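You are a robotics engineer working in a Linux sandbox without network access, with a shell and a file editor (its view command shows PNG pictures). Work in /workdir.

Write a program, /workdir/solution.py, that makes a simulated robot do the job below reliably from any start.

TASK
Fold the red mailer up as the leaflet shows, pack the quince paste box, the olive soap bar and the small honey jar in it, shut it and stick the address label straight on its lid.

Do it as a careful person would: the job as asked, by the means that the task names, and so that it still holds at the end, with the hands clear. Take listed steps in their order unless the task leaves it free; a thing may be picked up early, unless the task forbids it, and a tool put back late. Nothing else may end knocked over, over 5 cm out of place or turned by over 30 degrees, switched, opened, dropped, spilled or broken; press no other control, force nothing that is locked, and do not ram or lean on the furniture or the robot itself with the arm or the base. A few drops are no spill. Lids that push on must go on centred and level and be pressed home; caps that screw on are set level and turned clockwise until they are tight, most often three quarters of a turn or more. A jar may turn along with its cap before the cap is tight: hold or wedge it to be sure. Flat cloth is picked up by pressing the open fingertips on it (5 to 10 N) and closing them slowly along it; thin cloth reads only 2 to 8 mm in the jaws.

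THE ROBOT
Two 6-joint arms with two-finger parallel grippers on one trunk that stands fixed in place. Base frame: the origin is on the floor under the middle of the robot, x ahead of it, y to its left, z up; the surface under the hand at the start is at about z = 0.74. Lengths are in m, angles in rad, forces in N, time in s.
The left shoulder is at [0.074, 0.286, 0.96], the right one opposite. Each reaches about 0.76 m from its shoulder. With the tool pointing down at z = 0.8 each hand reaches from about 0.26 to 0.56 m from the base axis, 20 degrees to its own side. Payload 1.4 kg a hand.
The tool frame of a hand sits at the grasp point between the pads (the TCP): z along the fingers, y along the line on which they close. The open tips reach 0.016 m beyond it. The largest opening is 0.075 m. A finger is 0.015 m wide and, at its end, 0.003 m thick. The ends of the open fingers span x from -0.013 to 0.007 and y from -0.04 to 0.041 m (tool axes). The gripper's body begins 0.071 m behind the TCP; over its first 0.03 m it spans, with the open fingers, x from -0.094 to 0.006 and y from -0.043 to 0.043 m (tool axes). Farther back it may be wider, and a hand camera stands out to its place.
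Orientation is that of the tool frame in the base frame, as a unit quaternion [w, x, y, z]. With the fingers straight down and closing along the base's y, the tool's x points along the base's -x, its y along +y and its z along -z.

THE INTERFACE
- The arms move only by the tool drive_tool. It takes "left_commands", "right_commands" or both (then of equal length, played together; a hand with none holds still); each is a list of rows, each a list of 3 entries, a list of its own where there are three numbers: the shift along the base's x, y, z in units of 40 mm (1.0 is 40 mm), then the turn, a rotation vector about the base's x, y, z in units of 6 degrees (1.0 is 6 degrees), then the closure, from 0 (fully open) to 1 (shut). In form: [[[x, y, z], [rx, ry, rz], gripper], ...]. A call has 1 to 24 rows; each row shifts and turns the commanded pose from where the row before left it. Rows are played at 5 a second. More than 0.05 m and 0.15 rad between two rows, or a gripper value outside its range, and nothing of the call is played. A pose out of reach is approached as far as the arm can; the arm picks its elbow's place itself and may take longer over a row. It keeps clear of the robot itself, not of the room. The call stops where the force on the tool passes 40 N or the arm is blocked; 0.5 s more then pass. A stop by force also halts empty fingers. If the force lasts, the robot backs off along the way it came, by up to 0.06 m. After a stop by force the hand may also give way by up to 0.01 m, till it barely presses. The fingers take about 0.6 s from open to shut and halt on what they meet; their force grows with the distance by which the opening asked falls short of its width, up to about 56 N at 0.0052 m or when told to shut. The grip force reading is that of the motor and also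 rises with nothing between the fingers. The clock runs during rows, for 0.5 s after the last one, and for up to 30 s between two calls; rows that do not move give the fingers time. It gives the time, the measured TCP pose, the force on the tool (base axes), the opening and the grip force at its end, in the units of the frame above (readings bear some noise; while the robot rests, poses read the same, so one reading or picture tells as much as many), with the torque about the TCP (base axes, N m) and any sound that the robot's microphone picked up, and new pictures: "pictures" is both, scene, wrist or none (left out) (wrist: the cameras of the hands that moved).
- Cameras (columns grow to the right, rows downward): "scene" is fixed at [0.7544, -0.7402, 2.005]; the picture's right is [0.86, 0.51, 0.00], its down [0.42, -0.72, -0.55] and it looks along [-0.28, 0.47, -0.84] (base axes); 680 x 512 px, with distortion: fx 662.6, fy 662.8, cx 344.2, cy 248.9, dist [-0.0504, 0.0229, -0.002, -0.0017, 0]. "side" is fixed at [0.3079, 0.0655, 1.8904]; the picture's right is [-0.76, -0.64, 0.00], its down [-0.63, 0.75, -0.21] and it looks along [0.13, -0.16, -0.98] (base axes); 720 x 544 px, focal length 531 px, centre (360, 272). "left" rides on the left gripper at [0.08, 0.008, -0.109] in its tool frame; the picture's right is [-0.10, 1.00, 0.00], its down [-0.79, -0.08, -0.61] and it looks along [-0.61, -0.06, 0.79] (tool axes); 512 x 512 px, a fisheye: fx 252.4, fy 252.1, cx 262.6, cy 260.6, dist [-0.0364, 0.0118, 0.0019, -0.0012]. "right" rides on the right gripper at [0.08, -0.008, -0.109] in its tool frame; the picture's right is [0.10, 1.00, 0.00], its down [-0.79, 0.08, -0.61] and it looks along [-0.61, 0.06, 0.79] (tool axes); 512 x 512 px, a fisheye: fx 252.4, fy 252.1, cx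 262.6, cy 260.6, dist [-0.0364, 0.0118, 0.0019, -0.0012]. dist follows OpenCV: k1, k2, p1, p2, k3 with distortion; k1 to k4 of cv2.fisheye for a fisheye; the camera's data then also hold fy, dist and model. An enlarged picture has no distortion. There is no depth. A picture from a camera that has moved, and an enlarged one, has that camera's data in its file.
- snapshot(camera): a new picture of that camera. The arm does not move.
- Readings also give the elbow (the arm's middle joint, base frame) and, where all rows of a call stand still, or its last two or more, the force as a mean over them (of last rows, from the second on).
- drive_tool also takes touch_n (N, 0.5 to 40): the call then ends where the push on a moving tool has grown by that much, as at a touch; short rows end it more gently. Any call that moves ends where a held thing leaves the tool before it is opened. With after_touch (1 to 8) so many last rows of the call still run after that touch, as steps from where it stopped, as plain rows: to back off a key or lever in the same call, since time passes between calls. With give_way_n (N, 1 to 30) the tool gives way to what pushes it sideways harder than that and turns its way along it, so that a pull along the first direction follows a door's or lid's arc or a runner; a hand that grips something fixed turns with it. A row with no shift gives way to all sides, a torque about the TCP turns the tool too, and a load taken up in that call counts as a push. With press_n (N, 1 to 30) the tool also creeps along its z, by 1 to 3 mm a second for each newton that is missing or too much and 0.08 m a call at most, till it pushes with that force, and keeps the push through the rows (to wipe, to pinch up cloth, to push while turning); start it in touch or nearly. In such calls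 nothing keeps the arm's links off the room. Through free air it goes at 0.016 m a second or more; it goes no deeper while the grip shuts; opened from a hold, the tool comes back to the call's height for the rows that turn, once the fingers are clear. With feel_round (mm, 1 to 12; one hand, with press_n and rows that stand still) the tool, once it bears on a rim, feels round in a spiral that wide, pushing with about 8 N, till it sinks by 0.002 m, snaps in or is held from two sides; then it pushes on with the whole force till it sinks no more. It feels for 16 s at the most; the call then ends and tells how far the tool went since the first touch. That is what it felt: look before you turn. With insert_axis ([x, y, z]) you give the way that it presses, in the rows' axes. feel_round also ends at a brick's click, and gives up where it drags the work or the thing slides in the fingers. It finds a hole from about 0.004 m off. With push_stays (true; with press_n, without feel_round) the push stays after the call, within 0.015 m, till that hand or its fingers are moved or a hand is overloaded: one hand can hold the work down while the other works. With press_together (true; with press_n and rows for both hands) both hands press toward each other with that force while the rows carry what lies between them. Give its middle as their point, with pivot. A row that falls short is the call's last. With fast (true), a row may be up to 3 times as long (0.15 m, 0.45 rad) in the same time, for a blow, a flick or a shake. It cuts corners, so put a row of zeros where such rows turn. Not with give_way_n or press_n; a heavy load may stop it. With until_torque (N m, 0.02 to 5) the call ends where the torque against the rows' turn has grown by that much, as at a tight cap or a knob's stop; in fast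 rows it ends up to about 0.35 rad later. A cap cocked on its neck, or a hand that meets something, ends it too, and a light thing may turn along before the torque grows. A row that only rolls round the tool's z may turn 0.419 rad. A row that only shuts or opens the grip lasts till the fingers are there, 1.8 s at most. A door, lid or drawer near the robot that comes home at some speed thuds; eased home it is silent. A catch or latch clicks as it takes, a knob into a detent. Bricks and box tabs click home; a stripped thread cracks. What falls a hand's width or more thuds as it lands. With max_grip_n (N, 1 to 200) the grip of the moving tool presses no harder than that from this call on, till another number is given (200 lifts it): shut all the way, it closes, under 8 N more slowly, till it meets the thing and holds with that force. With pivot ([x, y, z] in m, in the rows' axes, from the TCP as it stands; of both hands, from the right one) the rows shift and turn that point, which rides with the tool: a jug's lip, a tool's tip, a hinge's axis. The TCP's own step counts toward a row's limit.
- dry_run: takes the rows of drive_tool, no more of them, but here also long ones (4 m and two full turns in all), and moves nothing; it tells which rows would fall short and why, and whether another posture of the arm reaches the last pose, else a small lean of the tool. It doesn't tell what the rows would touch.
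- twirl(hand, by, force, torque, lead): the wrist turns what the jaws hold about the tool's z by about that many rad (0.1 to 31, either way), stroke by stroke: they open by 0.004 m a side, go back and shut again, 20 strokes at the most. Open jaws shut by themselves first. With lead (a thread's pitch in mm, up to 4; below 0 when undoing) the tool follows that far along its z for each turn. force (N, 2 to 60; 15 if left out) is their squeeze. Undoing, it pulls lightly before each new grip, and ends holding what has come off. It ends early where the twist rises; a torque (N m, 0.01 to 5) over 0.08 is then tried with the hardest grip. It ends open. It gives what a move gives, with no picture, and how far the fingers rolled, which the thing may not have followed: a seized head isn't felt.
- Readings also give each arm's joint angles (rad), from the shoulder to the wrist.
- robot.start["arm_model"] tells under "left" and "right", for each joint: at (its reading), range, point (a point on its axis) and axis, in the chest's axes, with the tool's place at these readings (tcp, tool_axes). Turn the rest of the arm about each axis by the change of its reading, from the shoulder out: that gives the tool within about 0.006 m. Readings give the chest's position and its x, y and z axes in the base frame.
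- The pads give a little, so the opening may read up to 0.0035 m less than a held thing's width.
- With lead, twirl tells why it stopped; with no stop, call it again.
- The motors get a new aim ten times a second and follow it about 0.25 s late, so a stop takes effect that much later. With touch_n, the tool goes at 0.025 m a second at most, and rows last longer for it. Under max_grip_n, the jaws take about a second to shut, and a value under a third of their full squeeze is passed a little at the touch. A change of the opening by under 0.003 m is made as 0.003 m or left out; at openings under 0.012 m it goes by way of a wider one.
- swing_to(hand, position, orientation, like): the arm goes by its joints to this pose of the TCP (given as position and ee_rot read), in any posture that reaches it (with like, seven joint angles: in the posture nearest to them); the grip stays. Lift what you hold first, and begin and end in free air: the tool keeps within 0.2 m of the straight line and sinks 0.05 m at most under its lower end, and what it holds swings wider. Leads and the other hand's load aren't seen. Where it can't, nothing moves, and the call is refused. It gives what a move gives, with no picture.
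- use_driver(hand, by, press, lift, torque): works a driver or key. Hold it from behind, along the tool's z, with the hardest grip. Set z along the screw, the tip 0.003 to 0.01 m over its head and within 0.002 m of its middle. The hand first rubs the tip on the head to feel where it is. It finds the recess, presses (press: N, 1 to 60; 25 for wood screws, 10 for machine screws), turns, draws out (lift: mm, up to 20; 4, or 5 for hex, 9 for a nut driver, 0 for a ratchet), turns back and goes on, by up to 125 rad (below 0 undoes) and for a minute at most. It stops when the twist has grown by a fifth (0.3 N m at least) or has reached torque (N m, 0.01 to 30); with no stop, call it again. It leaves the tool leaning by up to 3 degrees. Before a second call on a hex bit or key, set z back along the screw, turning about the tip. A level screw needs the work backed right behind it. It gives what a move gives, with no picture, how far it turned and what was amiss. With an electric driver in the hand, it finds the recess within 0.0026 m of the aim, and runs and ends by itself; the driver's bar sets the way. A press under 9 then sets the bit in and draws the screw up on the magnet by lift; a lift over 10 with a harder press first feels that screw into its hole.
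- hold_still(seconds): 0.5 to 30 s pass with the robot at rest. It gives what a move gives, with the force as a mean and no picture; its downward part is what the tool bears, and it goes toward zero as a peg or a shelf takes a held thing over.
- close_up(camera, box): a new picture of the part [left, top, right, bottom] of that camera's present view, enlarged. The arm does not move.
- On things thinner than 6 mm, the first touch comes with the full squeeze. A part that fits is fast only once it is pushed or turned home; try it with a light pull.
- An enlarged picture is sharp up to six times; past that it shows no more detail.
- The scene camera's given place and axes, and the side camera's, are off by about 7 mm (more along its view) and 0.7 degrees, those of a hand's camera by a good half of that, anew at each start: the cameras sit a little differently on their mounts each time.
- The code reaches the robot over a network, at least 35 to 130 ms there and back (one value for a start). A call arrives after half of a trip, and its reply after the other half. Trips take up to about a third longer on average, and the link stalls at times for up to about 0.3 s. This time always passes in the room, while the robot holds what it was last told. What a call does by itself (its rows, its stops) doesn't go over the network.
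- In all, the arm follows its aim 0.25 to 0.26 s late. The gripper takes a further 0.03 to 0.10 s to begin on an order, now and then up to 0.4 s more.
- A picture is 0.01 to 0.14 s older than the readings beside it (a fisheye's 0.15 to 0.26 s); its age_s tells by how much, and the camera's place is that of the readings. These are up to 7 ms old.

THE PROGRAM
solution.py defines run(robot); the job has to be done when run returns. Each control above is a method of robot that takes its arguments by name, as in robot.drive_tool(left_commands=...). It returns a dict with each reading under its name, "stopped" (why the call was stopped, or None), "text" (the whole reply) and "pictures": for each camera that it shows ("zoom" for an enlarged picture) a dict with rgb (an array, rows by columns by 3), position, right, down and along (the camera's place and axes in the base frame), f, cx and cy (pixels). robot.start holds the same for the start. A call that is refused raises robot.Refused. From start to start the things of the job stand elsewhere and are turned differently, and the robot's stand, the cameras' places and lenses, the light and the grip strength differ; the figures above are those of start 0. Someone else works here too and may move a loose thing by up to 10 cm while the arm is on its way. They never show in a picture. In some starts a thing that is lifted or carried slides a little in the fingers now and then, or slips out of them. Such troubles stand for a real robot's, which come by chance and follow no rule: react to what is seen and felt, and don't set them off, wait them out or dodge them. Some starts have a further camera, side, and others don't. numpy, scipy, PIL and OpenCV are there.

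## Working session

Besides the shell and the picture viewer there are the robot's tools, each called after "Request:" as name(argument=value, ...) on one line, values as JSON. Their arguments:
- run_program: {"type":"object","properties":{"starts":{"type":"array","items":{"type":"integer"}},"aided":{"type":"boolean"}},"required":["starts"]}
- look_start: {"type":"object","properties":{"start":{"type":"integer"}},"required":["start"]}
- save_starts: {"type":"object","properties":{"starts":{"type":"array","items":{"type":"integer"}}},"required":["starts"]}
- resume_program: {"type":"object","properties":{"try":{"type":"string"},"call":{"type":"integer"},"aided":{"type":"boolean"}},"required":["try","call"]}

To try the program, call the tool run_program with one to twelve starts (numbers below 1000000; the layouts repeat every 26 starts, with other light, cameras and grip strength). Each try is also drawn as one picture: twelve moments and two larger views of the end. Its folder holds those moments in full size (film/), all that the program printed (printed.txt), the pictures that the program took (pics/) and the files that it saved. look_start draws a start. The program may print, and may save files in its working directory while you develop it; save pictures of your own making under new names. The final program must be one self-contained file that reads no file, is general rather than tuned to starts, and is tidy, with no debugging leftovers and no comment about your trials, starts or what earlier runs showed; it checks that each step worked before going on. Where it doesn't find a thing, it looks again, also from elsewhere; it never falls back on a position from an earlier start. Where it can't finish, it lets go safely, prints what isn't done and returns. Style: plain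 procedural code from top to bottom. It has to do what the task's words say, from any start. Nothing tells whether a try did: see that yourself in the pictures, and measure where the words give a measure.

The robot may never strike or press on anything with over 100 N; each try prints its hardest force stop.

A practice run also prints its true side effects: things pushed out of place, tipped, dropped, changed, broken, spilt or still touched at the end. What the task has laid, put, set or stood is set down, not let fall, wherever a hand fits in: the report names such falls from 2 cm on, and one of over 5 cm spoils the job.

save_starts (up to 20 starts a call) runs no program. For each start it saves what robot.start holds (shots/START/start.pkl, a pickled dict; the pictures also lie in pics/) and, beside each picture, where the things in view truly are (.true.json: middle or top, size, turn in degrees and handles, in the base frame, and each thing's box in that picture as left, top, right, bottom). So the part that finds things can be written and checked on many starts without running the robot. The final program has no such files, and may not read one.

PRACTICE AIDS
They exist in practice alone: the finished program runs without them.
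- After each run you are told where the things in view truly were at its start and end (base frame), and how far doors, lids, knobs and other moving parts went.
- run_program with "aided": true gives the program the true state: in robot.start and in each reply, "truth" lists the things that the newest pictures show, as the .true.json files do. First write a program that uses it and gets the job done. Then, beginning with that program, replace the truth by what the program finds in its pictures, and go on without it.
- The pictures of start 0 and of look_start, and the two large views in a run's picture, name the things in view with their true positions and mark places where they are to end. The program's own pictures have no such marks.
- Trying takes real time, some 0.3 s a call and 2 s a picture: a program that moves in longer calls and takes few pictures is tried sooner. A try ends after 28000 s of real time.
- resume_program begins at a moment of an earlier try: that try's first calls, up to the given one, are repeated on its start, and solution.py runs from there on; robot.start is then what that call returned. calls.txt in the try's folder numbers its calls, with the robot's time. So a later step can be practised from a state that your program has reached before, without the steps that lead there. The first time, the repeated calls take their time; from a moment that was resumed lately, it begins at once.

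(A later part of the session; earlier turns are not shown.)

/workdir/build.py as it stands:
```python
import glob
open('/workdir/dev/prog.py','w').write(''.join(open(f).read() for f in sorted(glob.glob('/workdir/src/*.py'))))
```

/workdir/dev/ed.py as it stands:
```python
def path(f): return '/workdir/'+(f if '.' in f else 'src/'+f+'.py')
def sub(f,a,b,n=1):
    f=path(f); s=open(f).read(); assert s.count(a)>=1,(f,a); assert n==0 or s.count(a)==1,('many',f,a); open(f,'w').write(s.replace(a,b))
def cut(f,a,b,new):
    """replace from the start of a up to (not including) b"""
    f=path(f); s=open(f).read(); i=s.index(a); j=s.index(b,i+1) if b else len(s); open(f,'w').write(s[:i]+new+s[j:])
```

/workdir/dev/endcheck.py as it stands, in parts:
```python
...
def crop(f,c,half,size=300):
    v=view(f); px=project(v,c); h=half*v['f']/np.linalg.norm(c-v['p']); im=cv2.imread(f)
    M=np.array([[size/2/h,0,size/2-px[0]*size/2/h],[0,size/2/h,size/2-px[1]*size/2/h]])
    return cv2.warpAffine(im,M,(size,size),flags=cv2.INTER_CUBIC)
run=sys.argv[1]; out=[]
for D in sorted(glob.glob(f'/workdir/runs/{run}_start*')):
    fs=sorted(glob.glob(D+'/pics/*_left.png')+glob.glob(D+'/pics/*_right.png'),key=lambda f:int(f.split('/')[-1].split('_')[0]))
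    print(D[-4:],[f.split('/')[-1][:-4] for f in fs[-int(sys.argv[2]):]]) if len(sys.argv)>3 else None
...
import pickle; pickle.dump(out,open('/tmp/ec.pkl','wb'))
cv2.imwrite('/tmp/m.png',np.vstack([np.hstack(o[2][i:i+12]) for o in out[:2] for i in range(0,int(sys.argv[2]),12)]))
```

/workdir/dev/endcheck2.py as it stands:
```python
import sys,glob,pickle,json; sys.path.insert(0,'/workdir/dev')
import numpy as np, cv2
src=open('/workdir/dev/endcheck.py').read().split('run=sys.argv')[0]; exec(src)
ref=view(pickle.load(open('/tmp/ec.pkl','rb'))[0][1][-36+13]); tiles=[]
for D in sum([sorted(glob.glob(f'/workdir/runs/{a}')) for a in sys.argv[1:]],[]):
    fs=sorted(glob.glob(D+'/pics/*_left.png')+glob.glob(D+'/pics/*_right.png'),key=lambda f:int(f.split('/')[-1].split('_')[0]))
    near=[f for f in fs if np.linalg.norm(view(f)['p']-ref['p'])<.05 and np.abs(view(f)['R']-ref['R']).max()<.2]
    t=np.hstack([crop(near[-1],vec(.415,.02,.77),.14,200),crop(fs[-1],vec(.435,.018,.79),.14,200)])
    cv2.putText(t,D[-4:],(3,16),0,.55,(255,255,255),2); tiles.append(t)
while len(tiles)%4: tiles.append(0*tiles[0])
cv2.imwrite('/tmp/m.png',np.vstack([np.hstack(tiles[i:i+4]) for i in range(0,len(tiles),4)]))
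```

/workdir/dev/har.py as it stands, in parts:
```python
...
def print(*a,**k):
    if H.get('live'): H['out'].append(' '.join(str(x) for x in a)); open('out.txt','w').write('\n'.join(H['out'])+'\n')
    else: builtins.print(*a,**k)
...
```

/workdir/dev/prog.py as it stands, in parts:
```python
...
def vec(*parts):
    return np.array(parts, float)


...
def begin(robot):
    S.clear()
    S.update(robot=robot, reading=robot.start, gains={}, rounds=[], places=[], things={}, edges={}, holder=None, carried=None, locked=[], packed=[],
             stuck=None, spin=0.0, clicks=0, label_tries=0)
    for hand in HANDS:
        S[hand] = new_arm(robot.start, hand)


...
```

```bash
cd /workdir && python3 - <<'E'
import sys,glob; sys.path.insert(0,'dev')
exec(open('dev/endcheck.py').read().split('run=sys.argv')[0])
D='runs/114_start5211/'
fs=sorted(glob.glob(D+'pics/*_right.png'),key=lambda f:int(f.split('/')[-1].split('_')[0]))
fs=[f for f in fs if int(f.split('/')[-1].split('_')[0])>160]
fs=fs[:7]+fs[10:-12:9][:5]
T=[]
for f in fs:
    t=crop(f,vec(.545,-.32,.76),.09,200); cv2.putText(t,f.split('/')[-1][:3],(3,16),0,.55,(255,255,255),2); T.append(t)
while len(T)%6: T.append(0*T[0])
cv2.imwrite('/tmp/m.png',np.vstack([np.hstack(T[i:i+6]) for i in range(0,len(T),6)]))
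E
```

```text
(no output)
```

View /tmp/m.png

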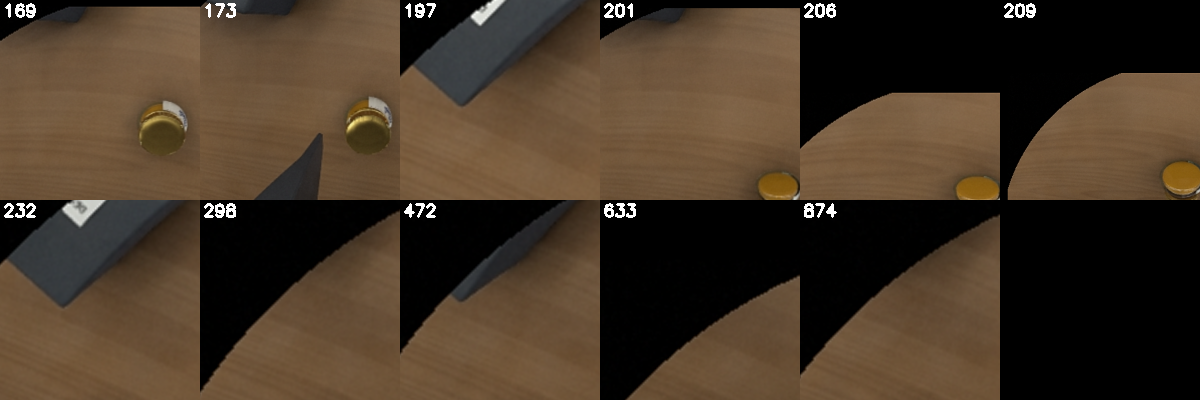

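```bash
cd /workdir && sed -n '941,942p;1664p' solution.py; python3 - <<'E'
import sys; sys.path.insert(0,'dev')
from ed import *
sub('c_flat',"holder=None, carried=None, locked=[], packed=[],\n             stuck=None,","holder=None, carried=None,\n             locked=[], packed=[], stuck=None,")
E
python3 build.py && cp dev/prog.py dev/prog_120.py && cp dev/prog.py solution.py && python3 -c "
import ast
print(ast.dump(ast.parse(open('solution.py').read()))==ast.dump(ast.parse(open('dev/prog_119.py').read())))"; awk 'length>140' solution.py | wc -l
```

```text
    S.update(robot=robot, reading=robot.start, gains={}, rounds=[], places=[], things={}, edges={}, holder=None, carried=None, locked=[], packed=[],
             stuck=None, spin=0.0, clicks=0, label_tries=0)
    for point in path[-1:] + [straddle(hand, *values) for values in ((82, 36, 23, 45), (92, 48, 22, 45), (92, 72, 23, 42), (92, 98, 26, 40),
True
0
```

Request:
run_program(starts=[5224,5225,5226,5227,5228,5229,5230,5231,5232,5233,5236,5237])

```text
start 5224: the program ran to its end; ended at 1598 s after 956 calls; force stops 0; side effects: none; picture: runs/120_start5224/film.png
truly, at the start (base frame, m): red mailer middle [0.421, 0.091, 0.741], turned -70.0 degrees; quince paste box middle [0.453, 0.431, 0.749], turned 54.0 degrees; red mailer inside top [0.424, 0.093, 0.743], turned -70.0 degrees; olive soap bar middle [0.572, 0.35, 0.749], turned 73.0 degrees; small honey jar middle [0.374, -0.203, 0.759], turned -132.0 degrees; address label middle [0.524, -0.286, 0.815], turned -74.0 degrees; red mailer left outer wall middle [0.376, 0.213, 0.741], turned to 0.0 degrees (shut 90.0, open 0.0); red mailer left wall top middle [0.365, 0.246, 0.741], turned to 0.0 degrees (shut 90.0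, open 0.0); red mailer left front ear middle [0.293, 0.175, 0.741], turned to -0.0 degrees (shut 90.0, open 0.0); red mailer left inner wall middle [0.353, 0.278, 0.741], turned to 0.0 degrees (shut 90.0, open 0.0); red mailer left back ear middle [0.465, 0.237, 0.741], turned to 0.0 degrees (shut 90.0, open 0.0); red mailer front wall middle [0.333, 0.06, 0.741], turned to 0.0 degrees (shut 90.0, open 0.0); red mailer right front ear middle [0.376, -0.055, 0.741], turned to -0.0 degrees (shut 90.0, open 0.0); red mailer back wall middle [0.508, 0.123, 0.741], turned to -0.0 degrees (shut 90.0, open 0.0); red mailer left lid wing middle [0.557, 0.258, 0.741], turned to 0.0 degrees (shut 90.0, open 0.0); red mailer right outer wall middle [0.465, -0.031, 0.741], turned to 0.0 degrees (shut 90.0, open 0.0)
truly, at the end (base frame, m): red mailer middle [0.426, 0.018, 0.741], turned -91.0 degrees; quince paste box middle [0.43, 0.062, 0.752], turned 0.0 degrees; red mailer inside top [0.43, 0.018, 0.743], turned -91.0 degrees; olive soap bar middle [0.407, -0.009, 0.752], turned -91.0 degrees; small honey jar middle [0.459, -0.023, 0.762], turned -167.0 degrees; address label middle [0.428, 0.014, 0.804], turned -91.0 degrees; red mailer left wall top middle [0.428, 0.113, 0.804], turned to 94.3 degrees (shut 90.0, open 0.0); red mailer left front ear middle [0.393, 0.114, 0.772], turned to 89.5 degrees (shut 90.0, open 0.0); red mailer left outer wall middle [0.428, 0.116, 0.773], turned to 89.6 degrees (shut 90.0, open 0.0); red mailer left lid wing middle [0.428, 0.105, 0.779], turned to 89.0 degrees (shut 90.0, open 0.0); red mailer left inner wall middle [0.428, 0.109, 0.773], turned to 85.1 degrees (shut 90.0, open 0.0); red mailer right wall top middle [0.424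, -0.077, 0.805], turned to 88.7 degrees (shut 90.0, open 0.0); red mailer left back ear middle [0.461, 0.112, 0.771], turned to 89.6 degrees (shut 90.0, open 0.0); red mailer right front ear middle [0.39, -0.077, 0.772], turned to 89.5 degrees (shut 90.0, open 0.0); red mailer right outer wall middle [0.424, -0.081, 0.773], turned to 89.6 degrees (shut 90.0, open 0.0); label feeder middle [0.563, -0.274, 0.777], turned -74.0 degrees
truly, parts that move: red mailer left outer wall turns from 90 (shut) to 0 (open) degrees: 0 at the start, 0 to 90.4 on the way, 89.6 at the end; red mailer left wall top turns from 90 (shut) to 0 (open) degrees: 0 at the start, -0.6 to 98.9 on the way, 94.3 at the end; red mailer left front ear turns from 90 (shut) to 0 (open) degrees: -0 at the start, -74.6 to 163.7 on the way, 89.5 at the end; red mailer left inner wall turns from 90 (shut) to 0 (open) degrees: 0 at the start, 0 to 111 on the way, 85.1 at the end; red mailer left back ear turns from 90 (shut) to 0 (open) degrees: 0 at the start, -78.1 to 147.3 on the way, 89.6 at the end; red mailer front wall turns from 90 (shut) to 0 (open) degrees: 0 at the start, 0 to 159.9 on the way, 89.4 at the end; red mailer right front ear turns from 90 (shut) to 0 (open) degrees: -0 at the start, -68.5 to 158 on the way, 89.5 at the end; red mailer back wall turns from 90 (shut) to 0 (open) degrees: -0 at the start, -0.2 to 161 on the way, 90.7 at the end
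The mailer is folded, packed, shut and labelled.

start 5225: the program ran to its end; ended at 1465 s after 864 calls; force stops 0; side effects: none; picture: runs/120_start5225/film.png
truly, at the start (base frame, m): red mailer middle [0.443, -0.09, 0.741], turned -31.0 degrees; quince paste box middle [0.362, 0.185, 0.749], turned 5.0 degrees; red mailer inside top [0.445, -0.087, 0.743], turned -31.0 degrees; olive soap bar middle [0.407, 0.322, 0.749], turned -147.0 degrees; small honey jar middle [0.311, -0.537, 0.759], turned 110.0 degrees; address label middle [0.426, -0.422, 0.815], turned -97.0 degrees; red mailer left inner wall middle [0.272, 0.012, 0.741], turned to 0.0 degrees (shut 90.0, open 0.0); red mailer left wall top middle [0.301, -0.005, 0.741], turned to 0.0 degrees (shut 90.0, open 0.0); red mailer front wall middle [0.395, -0.17, 0.741], turned to 0.0 degrees (shut 90.0, open 0.0); red mailer left outer wall middle [0.331, -0.023, 0.741], turned to 0.0 degrees (shut 90.0, open 0.0); red mailer left back ear middle [0.385, 0.051, 0.741], turned to 0.0 degrees (shut 90.0, open 0.0); red mailer left front ear middle [0.29, -0.106, 0.741], turned to -0.0 degrees (shut 90.0, open 0.0); red mailer right front ear middle [0.5, -0.232, 0.741], turned to -0.0 degrees (shut 90.0, open 0.0); red mailer left lid wing middle [0.444, 0.126, 0.741], turned to 0.0 degrees (shut 90.0, open 0.0); label feeder middle [0.466, -0.426, 0.777], turned -97.0 degrees; red mailer back wall middle [0.491, -0.01, 0.741], turned to -0.0 degrees (shut 90.0, open 0.0)
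truly, at the end (base frame, m): red mailer middle [0.429, 0.008, 0.741], turned -60.0 degrees; red mailer inside top [0.432, 0.01, 0.743], turned -60.0 degrees; olive soap bar middle [0.424, -0.024, 0.752], turned 119.0 degrees; small honey jar middle [0.477, -0.007, 0.762], turned -162.0 degrees; address label middle [0.428, 0.002, 0.804], turned -59.0 degrees; label feeder middle [0.466, -0.426, 0.777], turned -97.0 degrees; red mailer left wall top middle [0.381, 0.091, 0.804], turned to 94.0 degrees (shut 90.0, open 0.0); red mailer left back ear middle [0.41, 0.107, 0.771], turned to 89.6 degrees (shut 90.0, open 0.0); red mailer left outer wall middle [0.379, 0.094, 0.773], turned to 89.6 degrees (shut 90.0, open 0.0); red mailer left lid wing middle [0.386, 0.084, 0.779], turned to 89.0 degrees (shut 90.0, open 0.0); red mailer left inner wall middle [0.383, 0.087, 0.773], turned to 85.4 degrees (shut 90.0, open 0.0); red mailer left front ear middle [0.351, 0.073, 0.772], turned to 89.8 degrees (shut 90.0, open 0.0); red mailer right wall top middle [0.476, -0.074, 0.805], turned to 87.4 degrees (shut 90.0, open 0.0); red mailer right outer wall middle [0.478, -0.077, 0.773], turned to 89.6 degrees (shut 90.0, open 0.0); red mailer right lid wing middle [0.473, -0.067, 0.779], turned to 89.1 degrees (shut 90.0, open 0.0); red mailer right inner wall middle [0.474, -0.071, 0.774], turned to 91.9 degrees (shut 90.0, open 0.0)
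truly, parts that move: red mailer left inner wall turns from 90 (shut) to 0 (open) degrees: 0 at the start, 0 to 109.8 on the way, 85.4 at the end; red mailer left wall top turns from 90 (shut) to 0 (open) degrees: 0 at the start, -1.3 to 99.1 on the way, 94 at the end; red mailer front wall turns from 90 (shut) to 0 (open) degrees: 0 at the start, 0 to 160.8 on the way, 89.5 at the end; red mailer left outer wall turns from 90 (shut) to 0 (open) degrees: 0 at the start, -0.1 to 90.4 on the way, 89.6 at the end; red mailer left back ear turns from 90 (shut) to 0 (open) degrees: 0 at the start, -77.4 to 146.5 on the way, 89.6 at the end; red mailer left front ear turns from 90 (shut) to 0 (open) degrees: -0 at the start, -77.4 to 168.7 on the way, 89.8 at the end; red mailer right front ear turns from 90 (shut) to 0 (open) degrees: -0 at the start, -77.4 to 160.1 on the way, 89.5 at the end; red mailer left lid wing turns from 90 (shut) to 0 (open) degrees: 0 at the start, -1.5 to 129.4 on the way, 89 at the end
The mailer is folded, packed, shut and labelled.

start 5226: the program ran to its end; ended at 1465 s after 904 calls; force stops 0; side effects: none; picture: runs/120_start5226/film.png
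truly, at the start (base frame, m): red mailer middle [0.453, -0.154, 0.741], turned 24.0 degrees; quince paste box middle [0.344, 0.191, 0.749], turned 38.0 degrees; red mailer inside top [0.452, -0.15, 0.743], turned 24.0 degrees; olive soap bar middle [0.383, 0.371, 0.749], turned -172.0 degrees; small honey jar middle [0.367, -0.42, 0.759], turned -92.0 degrees; address label middle [0.514, -0.346, 0.815], turned -90.0 degrees; red mailer left outer wall middle [0.334, -0.206, 0.741], turned to -0.0 degrees (shut 90.0, open 0.0); red mailer left wall top middle [0.302, -0.22, 0.741], turned to 0.0 degrees (shut 90.0, open 0.0); red mailer left lid wing middle [0.278, -0.028, 0.741], turned to 0.0 degrees (shut 90.0, open 0.0); red mailer left inner wall middle [0.271, -0.233, 0.741], turned to -0.0 degrees (shut 90.0, open 0.0); red mailer left front ear middle [0.378, -0.287, 0.741], turned to -0.0 degrees (shut 90.0, open 0.0); red mailer tuck flap middle [0.344, 0.096, 0.741], turned to -0.0 degrees (shut 90.0, open 0.0); red mailer left back ear middle [0.304, -0.119, 0.741], turned to 0.0 degrees (shut 90.0, open 0.0); red mailer lid middle [0.379, 0.015, 0.741], turned to -0.0 degrees (shut 90.0, open 0.0); red mailer front wall middle [0.49, -0.239, 0.741], turned to 0.0 degrees (shut 90.0, open 0.0); red mailer back wall middle [0.416, -0.068, 0.741], turned to -0.0 degrees (shut 90.0, open 0.0)
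truly, at the end (base frame, m): red mailer middle [0.432, 0.016, 0.741], turned -91.0 degrees; quince paste box middle [0.437, 0.058, 0.752], turned -4.0 degrees; red mailer inside top [0.436, 0.015, 0.743], turned -91.0 degrees; olive soap bar middle [0.413, -0.012, 0.752], turned 91.0 degrees; small honey jar middle [0.465, -0.025, 0.762], turned -70.0 degrees; address label middle [0.433, 0.014, 0.804], turned -90.0 degrees; red mailer left wall top middle [0.433, 0.111, 0.804], turned to 94.5 degrees (shut 90.0, open 0.0); red mailer left front ear middle [0.399, 0.111, 0.772], turned to 89.5 degrees (shut 90.0, open 0.0); red mailer left outer wall middle [0.433, 0.114, 0.773], turned to 89.6 degrees (shut 90.0, open 0.0); red mailer left lid wing middle [0.434, 0.103, 0.779], turned to 89.0 degrees (shut 90.0, open 0.0); red mailer left inner wall middle [0.433, 0.107, 0.773], turned to 84.8 degrees (shut 90.0, open 0.0); red mailer right wall top middle [0.43, -0.08, 0.804], turned to 93.6 degrees (shut 90.0, open 0.0); red mailer left back ear middle [0.467, 0.11, 0.771], turned to 89.6 degrees (shut 90.0, open 0.0); red mailer right front ear middle [0.396, -0.079, 0.772], turned to 89.5 degrees (shut 90.0, open 0.0); label feeder middle [0.555, -0.346, 0.777], turned -90.0 degrees; red mailer right outer wall middle [0.43, -0.083, 0.773], turned to 89.6 degrees (shut 90.0, open 0.0)
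truly, parts that move: red mailer left outer wall turns from 90 (shut) to 0 (open) degrees: -0 at the start, -0.1 to 90.4 on the way, 89.6 at the end; red mailer left wall top turns from 90 (shut) to 0 (open) degrees: 0 at the start, -1.5 to 99.1 on the way, 94.5 at the end; red mailer left lid wing turns from 90 (shut) to 0 (open) degrees: 0 at the start, -1.6 to 130.1 on the way, 89 at the end; red mailer left inner wall turns from 90 (shut) to 0 (open) degrees: -0 at the start, -0 to 99.2 on the way, 84.8 at the end; red mailer left front ear turns from 90 (shut) to 0 (open) degrees: -0 at the start, -78.4 to 164.3 on the way, 89.5 at the end; red mailer tuck flap turns from 90 (shut) to 0 (open) degrees: -0 at the start, -0 to 116.4 on the way, 88.1 at the end; red mailer left back ear turns from 90 (shut) to 0 (open) degrees: 0 at the start, -77.9 to 148 on the way, 89.6 at the end; red mailer lid turns from 90 (shut) to 0 (open) degrees: -0 at the start, -20.3 to 91.5 on the way, 91.5 at the end
The mailer is folded, packed, shut and labelled.

start 5227: the program ran to its end; ended at 1539 s after 904 calls; force stops 1, the hardest at 40 N; side effects: none; picture: runs/120_start5227/film.png
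truly, at the start (base frame, m): red mailer middle [0.394, 0.096, 0.741], turned -92.0 degrees; quince paste box middle [0.406, 0.411, 0.749], turned -14.0 degrees; red mailer inside top [0.398, 0.096, 0.743], turned -92.0 degrees; olive soap bar middle [0.543, 0.502, 0.749], turned -22.0 degrees; small honey jar middle [0.51, -0.222, 0.759], turned 172.0 degrees; address label middle [0.674, -0.245, 0.815], turned -92.0 degrees; red mailer left front ear middle [0.306, 0.221, 0.741], turned to -0.0 degrees (shut 90.0, open 0.0); red mailer left outer wall middle [0.398, 0.226, 0.741], turned to 0.0 degrees (shut 90.0, open 0.0); red mailer left wall top middle [0.399, 0.261, 0.741], turned to 0.0 degrees (shut 90.0, open 0.0); red mailer left inner wall middle [0.4, 0.295, 0.741], turned to 0.0 degrees (shut 90.0, open 0.0); red mailer front wall middle [0.302, 0.098, 0.741], turned to 0.0 degrees (shut 90.0, open 0.0); red mailer left back ear middle [0.49, 0.215, 0.741], turned to 0.0 degrees (shut 90.0, open 0.0); red mailer back wall middle [0.488, 0.093, 0.741], turned to -0.0 degrees (shut 90.0, open 0.0); red mailer right front ear middle [0.299, -0.024, 0.741], turned to -0.0 degrees (shut 90.0, open 0.0); red mailer left lid wing middle [0.583, 0.201, 0.741], turned to 0.0 degrees (shut 90.0, open 0.0); red mailer right outer wall middle [0.391, -0.034, 0.741], turned to 0.0 degrees (shut 90.0, open 0.0)
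truly, at the end (base frame, m): red mailer middle [0.422, 0.016, 0.741], turned -91.0 degrees; quince paste box middle [0.423, 0.06, 0.752], turned 0.0 degrees; red mailer inside top [0.426, 0.016, 0.743], turned -91.0 degrees; olive soap bar middle [0.403, -0.008, 0.752], turned -92.0 degrees; small honey jar middle [0.452, -0.029, 0.762], turned 170.0 degrees; address label middle [0.419, 0.014, 0.804], turned -91.0 degrees; red mailer left wall top middle [0.424, 0.111, 0.804], turned to 94.1 degrees (shut 90.0, open 0.0); red mailer left front ear middle [0.39, 0.112, 0.772], turned to 89.8 degrees (shut 90.0, open 0.0); red mailer left outer wall middle [0.424, 0.114, 0.773], turned to 89.6 degrees (shut 90.0, open 0.0); red mailer left lid wing middle [0.425, 0.103, 0.779], turned to 89.0 degrees (shut 90.0, open 0.0); red mailer left inner wall middle [0.424, 0.107, 0.773], turned to 85.2 degrees (shut 90.0, open 0.0); red mailer right wall top middle [0.42, -0.079, 0.804], turned to 93.3 degrees (shut 90.0, open 0.0); red mailer left back ear middle [0.458, 0.11, 0.771], turned to 89.6 degrees (shut 90.0, open 0.0); red mailer right front ear middle [0.386, -0.078, 0.772], turned to 89.5 degrees (shut 90.0, open 0.0); red mailer right outer wall middle [0.42, -0.083, 0.773], turned to 89.6 degrees (shut 90.0, open 0.0); red mailer right inner wall middle [0.42, -0.075, 0.773], turned to 86.1 degrees (shut 90.0, open 0.0)
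truly, parts that move: red mailer left front ear turns from 90 (shut) to 0 (open) degrees: -0 at the start, -71.4 to 169.6 on the way, 89.8 at the end; red mailer left outer wall turns from 90 (shut) to 0 (open) degrees: 0 at the start, -0.1 to 90.5 on the way, 89.6 at the end; red mailer left wall top turns from 90 (shut) to 0 (open) degrees: 0 at the start, 0 to 99.2 on the way, 94.1 at the end; red mailer left inner wall turns from 90 (shut) to 0 (open) degrees: 0 at the start, 0 to 109.5 on the way, 85.2 at the end; red mailer front wall turns from 90 (shut) to 0 (open) degrees: 0 at the start, 0 to 158.9 on the way, 89.4 at the end; red mailer left back ear turns from 90 (shut) to 0 (open) degrees: 0 at the start, -78.9 to 150.1 on the way, 89.6 at the end; red mailer back wall turns from 90 (shut) to 0 (open) degrees: -0 at the start, -0.4 to 161.3 on the way, 90.7 at the end; red mailer right front ear turns from 90 (shut) to 0 (open) degrees: -0 at the start, -64.2 to 161 on the way, 89.5 at the end
The mailer is folded, packed, shut and labelled.

start 5228: the program ran to its end; ended at 1011 s after 629 calls; force stops 6, the hardest at 40 N; side effects: none; picture: runs/120_start5228/film.png
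truly, at the start (base frame, m): red mailer middle [0.468, -0.072, 0.741], turned 74.0 degrees; quince paste box middle [0.353, 0.354, 0.749], turned -93.0 degrees; red mailer inside top [0.464, -0.07, 0.743], turned 74.0 degrees; olive soap bar middle [0.607, 0.265, 0.749], turned -76.0 degrees; small honey jar middle [0.28, -0.373, 0.759], turned -166.0 degrees; address label middle [0.626, -0.261, 0.815], turned -108.0 degrees; red mailer right lid wing middle [0.321, 0.087, 0.741], turned to 0.0 degrees (shut 90.0, open 0.0); red mailer right back ear middle [0.415, 0.072, 0.741], turned to 0.0 degrees (shut 90.0, open 0.0); red mailer lid middle [0.291, -0.019, 0.741], turned to -0.0 degrees (shut 90.0, open 0.0); red mailer left lid wing middle [0.259, -0.125, 0.741], turned to 0.0 degrees (shut 90.0, open 0.0); red mailer tuck flap middle [0.207, 0.006, 0.741], turned to -0.0 degrees (shut 90.0, open 0.0); red mailer left back ear middle [0.345, -0.163, 0.741], turned to 0.0 degrees (shut 90.0, open 0.0); red mailer back wall middle [0.379, -0.045, 0.741], turned to -0.0 degrees (shut 90.0, open 0.0); red mailer left outer wall middle [0.431, -0.196, 0.741], turned to 0.0 degrees (shut 90.0, open 0.0); red mailer left wall top middle [0.421, -0.23, 0.741], turned to 0.0 degrees (shut 90.0, open 0.0); red mailer right wall top middle [0.515, 0.087, 0.741], turned to 0.0 degrees (shut 90.0, open 0.0)
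truly, at the end (base frame, m): red mailer middle [0.476, 0.033, 0.741], turned -90.0 degrees; quince paste box middle [0.357, 0.417, 0.749], turned 0.0 degrees; red mailer inside top [0.48, 0.033, 0.743], turned -90.0 degrees; olive soap bar middle [0.555, 0.399, 0.749], turned 0.0 degrees; small honey jar middle [0.28, -0.373, 0.759], turned -166.0 degrees; address label middle [0.625, -0.26, 0.815], turned -108.0 degrees; red mailer left front ear middle [0.393, 0.148, 0.769], turned to -43.0 degrees (shut 90.0, open 0.0); red mailer left inner wall middle [0.477, 0.231, 0.751], turned to 18.1 degrees (shut 90.0, open 0.0); red mailer left wall top middle [0.477, 0.198, 0.742], turned to -0.2 degrees (shut 90.0, open 0.0); red mailer left outer wall middle [0.477, 0.163, 0.742], turned to 0.0 degrees (shut 90.0, open 0.0); red mailer left lid wing middle [0.55, 0.143, 0.865], turned to 0.0 degrees (shut 90.0, open 0.0); red mailer right inner wall middle [0.476, -0.166, 0.746], turned to 9.0 degrees (shut 90.0, open 0.0); red mailer right wall top middle [0.476, -0.132, 0.742], turned to -1.0 degrees (shut 90.0, open 0.0); red mailer left back ear middle [0.558, 0.148, 0.771], turned to -42.8 degrees (shut 90.0, open 0.0); red mailer right front ear middle [0.438, -0.058, 0.775], turned to 98.0 degrees (shut 90.0, open 0.0); red mailer front wall middle [0.411, 0.033, 0.773], turned to 83.0 degrees (shut 90.0, open 0.0)
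truly, parts that move: red mailer right lid wing turns from 90 (shut) to 0 (open) degrees: 0 at the start, 0 to 0 on the way, 0 at the end; red mailer right back ear turns from 90 (shut) to 0 (open) degrees: 0 at the start, -77.2 to 0 on the way, -33.9 at the end; red mailer lid turns from 90 (shut) to 0 (open) degrees: -0 at the start, -19.3 to 9.8 on the way, -7 at the end; red mailer left lid wing turns from 90 (shut) to 0 (open) degrees: 0 at the start, 0 to 0 on the way, 0 at the end; red mailer tuck flap turns from 90 (shut) to 0 (open) degrees: -0 at the start, -0 to 43.7 on the way, 14 at the end; red mailer left back ear turns from 90 (shut) to 0 (open) degrees: 0 at the start, -77.2 to 0.1 on the way, -42.8 at the end; red mailer back wall turns from 90 (shut) to 0 (open) degrees: -0 at the start, -0 to 160.7 on the way, 88.1 at the end; red mailer left outer wall turns from 90 (shut) to 0 (open) degrees: 0 at the start, -0.1 to 0.1 on the way, 0 at the end
Stopped, as the right ears do not stay in. Not done: the ears, the side walls, packing, shutting the lid, the label.

start 5229: the program ran to its end; ended at 1667 s after 987 calls; force stops 1, the hardest at 40 N; side effects: none; picture: runs/120_start5229/film.png
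truly, at the start (base frame, m): red mailer middle [0.332, 0.036, 0.741], turned -80.0 degrees; quince paste box middle [0.263, 0.446, 0.749], turned 131.0 degrees; red mailer inside top [0.336, 0.036, 0.743], turned -80.0 degrees; olive soap bar middle [0.359, 0.36, 0.749], turned -65.0 degrees; small honey jar middle [0.247, -0.275, 0.759], turned -104.0 degrees; address label middle [0.333, -0.383, 0.815], turned -110.0 degrees; red mailer right outer wall middle [0.353, -0.092, 0.741], turned to 0.0 degrees (shut 90.0, open 0.0); red mailer right wall top middle [0.359, -0.127, 0.741], turned to 0.0 degrees (shut 90.0, open 0.0); red mailer left back ear middle [0.402, 0.172, 0.741], turned to 0.0 degrees (shut 90.0, open 0.0); red mailer left outer wall middle [0.31, 0.164, 0.741], turned to 0.0 degrees (shut 90.0, open 0.0); red mailer right front ear middle [0.262, -0.1, 0.741], turned to -0.0 degrees (shut 90.0, open 0.0); red mailer left wall top middle [0.305, 0.198, 0.741], turned to 0.0 degrees (shut 90.0, open 0.0); red mailer right inner wall middle [0.365, -0.161, 0.741], turned to 0.0 degrees (shut 90.0, open 0.0); red mailer left inner wall middle [0.299, 0.232, 0.741], turned to 0.0 degrees (shut 90.0, open 0.0); red mailer right back ear middle [0.443, -0.07, 0.741], turned to 0.0 degrees (shut 90.0, open 0.0); red mailer left front ear middle [0.221, 0.141, 0.741], turned to -0.0 degrees (shut 90.0, open 0.0)
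truly, at the end (base frame, m): red mailer middle [0.479, -0.004, 0.741], turned -142.0 degrees; quince paste box middle [0.508, 0.029, 0.752], turned -45.0 degrees; red mailer inside top [0.481, -0.007, 0.743], turned -142.0 degrees; olive soap bar middle [0.444, -0.007, 0.752], turned 40.0 degrees; small honey jar middle [0.464, -0.053, 0.762], turned 123.0 degrees; address label middle [0.333, -0.383, 0.815], turned -110.0 degrees; label feeder middle [0.372, -0.396, 0.777], turned -110.0 degrees; red mailer right lid wing middle [0.414, -0.078, 0.852], turned to 65.8 degrees (shut 90.0, open 0.0); red mailer right wall top middle [0.404, -0.062, 0.804], turned to 93.4 degrees (shut 90.0, open 0.0); red mailer right outer wall middle [0.401, -0.064, 0.773], turned to 89.6 degrees (shut 90.0, open 0.0); red mailer right inner wall middle [0.407, -0.06, 0.773], turned to 86.0 degrees (shut 90.0, open 0.0); red mailer right front ear middle [0.383, -0.035, 0.772], turned to 89.5 degrees (shut 90.0, open 0.0); red mailer lid middle [0.503, -0.035, 0.86], turned to 24.5 degrees (shut 90.0, open 0.0); red mailer front wall middle [0.441, 0.045, 0.773], turned to 89.4 degrees (shut 90.0, open 0.0); red mailer tuck flap middle [0.471, 0.006, 0.913], turned to 68.9 degrees (shut 90.0, open 0.0); red mailer left front ear middle [0.533, 0.082, 0.772], turned to 89.5 degrees (shut 90.0, open 0.0)
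truly, parts that move: red mailer right outer wall turns from 90 (shut) to 0 (open) degrees: 0 at the start, -0.2 to 90.4 on the way, 89.6 at the end; red mailer right wall top turns from 90 (shut) to 0 (open) degrees: 0 at the start, -0.4 to 98.9 on the way, 93.4 at the end; red mailer left back ear turns from 90 (shut) to 0 (open) degrees: 0 at the start, -78.1 to 150.6 on the way, 89.5 at the end; red mailer left outer wall turns from 90 (shut) to 0 (open) degrees: 0 at the start, -0.1 to 90.4 on the way, 89.6 at the end; red mailer right front ear turns from 90 (shut) to 0 (open) degrees: -0 at the start, -64.8 to 163.2 on the way, 89.5 at the end; red mailer left wall top turns from 90 (shut) to 0 (open) degrees: 0 at the start, 0 to 99.4 on the way, 94.7 at the end; red mailer right inner wall turns from 90 (shut) to 0 (open) degrees: 0 at the start, 0 to 109.8 on the way, 86 at the end; red mailer left inner wall turns from 90 (shut) to 0 (open) degrees: 0 at the start, 0 to 98.9 on the way, 84.6 at the end
Stopped, as the lid does not shut. Not done: shutting the lid, the label.

start 5230: the program ran to its end; ended at 1502 s after 908 calls; force stops 0; side effects: none; picture: runs/120_start5230/film.png
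truly, at the start (base frame, m): red mailer middle [0.485, -0.035, 0.741], turned -39.0 degrees; quince paste box middle [0.537, 0.337, 0.749], turned 136.0 degrees; red mailer inside top [0.487, -0.031, 0.743], turned -39.0 degrees; olive soap bar middle [0.407, 0.228, 0.749], turned -79.0 degrees; small honey jar middle [0.456, -0.478, 0.759], turned -63.0 degrees; address label middle [0.647, -0.505, 0.815], turned -54.0 degrees; red mailer front wall middle [0.426, -0.106, 0.741], turned to 0.0 degrees (shut 90.0, open 0.0); red mailer left inner wall middle [0.331, 0.092, 0.741], turned to 0.0 degrees (shut 90.0, open 0.0); red mailer left wall top middle [0.357, 0.07, 0.741], turned to 0.0 degrees (shut 90.0, open 0.0); red mailer left front ear middle [0.332, -0.028, 0.741], turned to -0.0 degrees (shut 90.0, open 0.0); red mailer right front ear middle [0.521, -0.183, 0.741], turned to -0.0 degrees (shut 90.0, open 0.0); red mailer left outer wall middle [0.384, 0.048, 0.741], turned to 0.0 degrees (shut 90.0, open 0.0); red mailer left back ear middle [0.448, 0.114, 0.741], turned to 0.0 degrees (shut 90.0, open 0.0); red mailer right outer wall middle [0.585, -0.117, 0.741], turned to 0.0 degrees (shut 90.0, open 0.0); red mailer right wall top middle [0.612, -0.139, 0.741], turned to 0.0 degrees (shut 90.0, open 0.0); red mailer right inner wall middle [0.639, -0.161, 0.741], turned to 0.0 degrees (shut 90.0, open 0.0)
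truly, at the end (base frame, m): red mailer middle [0.428, 0.015, 0.741], turned -58.0 degrees; quince paste box middle [0.407, 0.053, 0.752], turned -147.0 degrees; red mailer inside top [0.431, 0.017, 0.743], turned -58.0 degrees; olive soap bar middle [0.427, -0.017, 0.752], turned 122.0 degrees; small honey jar middle [0.482, 0.0, 0.762], turned -9.0 degrees; address label middle [0.425, 0.013, 0.804], turned -57.0 degrees; red mailer left wall top middle [0.378, 0.096, 0.804], turned to 94.1 degrees (shut 90.0, open 0.0); red mailer left back ear middle [0.406, 0.114, 0.771], turned to 89.6 degrees (shut 90.0, open 0.0); red mailer left outer wall middle [0.376, 0.099, 0.773], turned to 89.6 degrees (shut 90.0, open 0.0); red mailer left lid wing middle [0.382, 0.09, 0.779], turned to 89.0 degrees (shut 90.0, open 0.0); red mailer left inner wall middle [0.38, 0.093, 0.773], turned to 85.2 degrees (shut 90.0, open 0.0); red mailer left front ear middle [0.349, 0.078, 0.772], turned to 89.6 degrees (shut 90.0, open 0.0); red mailer right front ear middle [0.449, -0.084, 0.772], turned to 89.5 degrees (shut 90.0, open 0.0); red mailer right wall top middle [0.478, -0.066, 0.805], turned to 89.9 degrees (shut 90.0, open 0.0); red mailer right outer wall middle [0.48, -0.069, 0.773], turned to 89.6 degrees (shut 90.0, open 0.0); red mailer right lid wing middle [0.474, -0.059, 0.779], turned to 89.0 degrees (shut 90.0, open 0.0)
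truly, parts that move: red mailer front wall turns from 90 (shut) to 0 (open) degrees: 0 at the start, 0 to 159 on the way, 89.4 at the end; red mailer left inner wall turns from 90 (shut) to 0 (open) degrees: 0 at the start, -0.1 to 108.7 on the way, 85.2 at the end; red mailer left wall top turns from 90 (shut) to 0 (open) degrees: 0 at the start, -1.3 to 99.3 on the way, 94.1 at the end; red mailer left front ear turns from 90 (shut) to 0 (open) degrees: -0 at the start, -71.7 to 165.1 on the way, 89.6 at the end; red mailer right front ear turns from 90 (shut) to 0 (open) degrees: -0 at the start, -65 to 157.5 on the way, 89.5 at the end; red mailer left outer wall turns from 90 (shut) to 0 (open) degrees: 0 at the start, -0.7 to 90.4 on the way, 89.6 at the end; red mailer left back ear turns from 90 (shut) to 0 (open) degrees: 0 at the start, -78 to 148.3 on the way, 89.6 at the end; red mailer right outer wall turns from 90 (shut) to 0 (open) degrees: 0 at the start, 0 to 90.4 on the way, 89.6 at the end
The mailer is folded, packed, shut and labelled.

start 5231: the program ran to its end; ended at 1543 s after 964 calls; force stops 0; side effects: none; picture: runs/120_start5231/film.png
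truly, at the start (base frame, m): red mailer middle [0.432, -0.016, 0.741], turned -96.0 degrees; quince paste box middle [0.474, 0.32, 0.749], turned -131.0 degrees; red mailer inside top [0.436, -0.016, 0.743], turned -96.0 degrees; olive soap bar middle [0.338, 0.244, 0.749], turned 144.0 degrees; small honey jar middle [0.331, -0.386, 0.759], turned 123.0 degrees; address label middle [0.41, -0.524, 0.815], turned -121.0 degrees; red mailer left front ear middle [0.354, 0.115, 0.741], turned to -0.0 degrees (shut 90.0, open 0.0); red mailer right front ear middle [0.329, -0.128, 0.741], turned to -0.0 degrees (shut 90.0, open 0.0); red mailer right inner wall middle [0.412, -0.214, 0.741], turned to 0.0 degrees (shut 90.0, open 0.0); red mailer right wall top middle [0.416, -0.18, 0.741], turned to 0.0 degrees (shut 90.0, open 0.0); red mailer right outer wall middle [0.419, -0.145, 0.741], turned to 0.0 degrees (shut 90.0, open 0.0); red mailer front wall middle [0.34, -0.007, 0.741], turned to 0.0 degrees (shut 90.0, open 0.0); red mailer left outer wall middle [0.446, 0.113, 0.741], turned to 0.0 degrees (shut 90.0, open 0.0); red mailer left wall top middle [0.449, 0.148, 0.741], turned to 0.0 degrees (shut 90.0, open 0.0); red mailer left inner wall middle [0.453, 0.182, 0.741], turned to 0.0 degrees (shut 90.0, open 0.0); red mailer right back ear middle [0.511, -0.147, 0.741], turned to 0.0 degrees (shut 90.0, open 0.0)
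truly, at the end (base frame, m): red mailer middle [0.435, 0.016, 0.741], turned -90.0 degrees; red mailer inside top [0.439, 0.016, 0.743], turned -90.0 degrees; olive soap bar middle [0.417, -0.01, 0.752], turned 90.0 degrees; small honey jar middle [0.466, -0.025, 0.762], turned 171.0 degrees; address label middle [0.435, 0.017, 0.804], turned -91.0 degrees; red mailer left wall top middle [0.436, 0.111, 0.804], turned to 94.2 degrees (shut 90.0, open 0.0); red mailer left front ear middle [0.401, 0.111, 0.772], turned to 89.6 degrees (shut 90.0, open 0.0); red mailer left outer wall middle [0.436, 0.114, 0.773], turned to 89.6 degrees (shut 90.0, open 0.0); red mailer left lid wing middle [0.436, 0.103, 0.779], turned to 89.0 degrees (shut 90.0, open 0.0); red mailer left inner wall middle [0.436, 0.107, 0.773], turned to 85.2 degrees (shut 90.0, open 0.0); red mailer right wall top middle [0.434, -0.079, 0.804], turned to 93.3 degrees (shut 90.0, open 0.0); red mailer left back ear middle [0.469, 0.111, 0.771], turned to 89.6 degrees (shut 90.0, open 0.0); red mailer right outer wall middle [0.434, -0.083, 0.773], turned to 89.6 degrees (shut 90.0, open 0.0); red mailer right inner wall middle [0.434, -0.076, 0.773], turned to 86.1 degrees (shut 90.0, open 0.0); red mailer right lid wing middle [0.435, -0.072, 0.779], turned to 89.0 degrees (shut 90.0, open 0.0); red mailer right back ear middle [0.468, -0.08, 0.771], turned to 89.6 degrees (shut 90.0, open 0.0)
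truly, parts that move: red mailer left front ear turns from 90 (shut) to 0 (open) degrees: -0 at the start, -74.5 to 166.7 on the way, 89.6 at the end; red mailer right front ear turns from 90 (shut) to 0 (open) degrees: -0 at the start, -68.8 to 162.5 on the way, 89.5 at the end; red mailer right inner wall turns from 90 (shut) to 0 (open) degrees: 0 at the start, 0 to 99 on the way, 86.1 at the end; red mailer right wall top turns from 90 (shut) to 0 (open) degrees: 0 at the start, -1.3 to 99.4 on the way, 93.3 at the end; red mailer right outer wall turns from 90 (shut) to 0 (open) degrees: 0 at the start, -0.1 to 90.4 on the way, 89.6 at the end; red mailer front wall turns from 90 (shut) to 0 (open) degrees: 0 at the start, 0 to 159.9 on the way, 89.4 at the end; red mailer left outer wall turns from 90 (shut) to 0 (open) degrees: 0 at the start, -0.3 to 90.4 on the way, 89.6 at the end; red mailer left wall top turns from 90 (shut) to 0 (open) degrees: 0 at the start, -1.3 to 99.4 on the way, 94.2 at the end
The mailer is folded, packed, shut and labelled.

start 5232: the program ran to its end; ended at 1520 s after 949 calls; force stops 1, the hardest at 40 N; side effects: none; picture: runs/120_start5232/film.png
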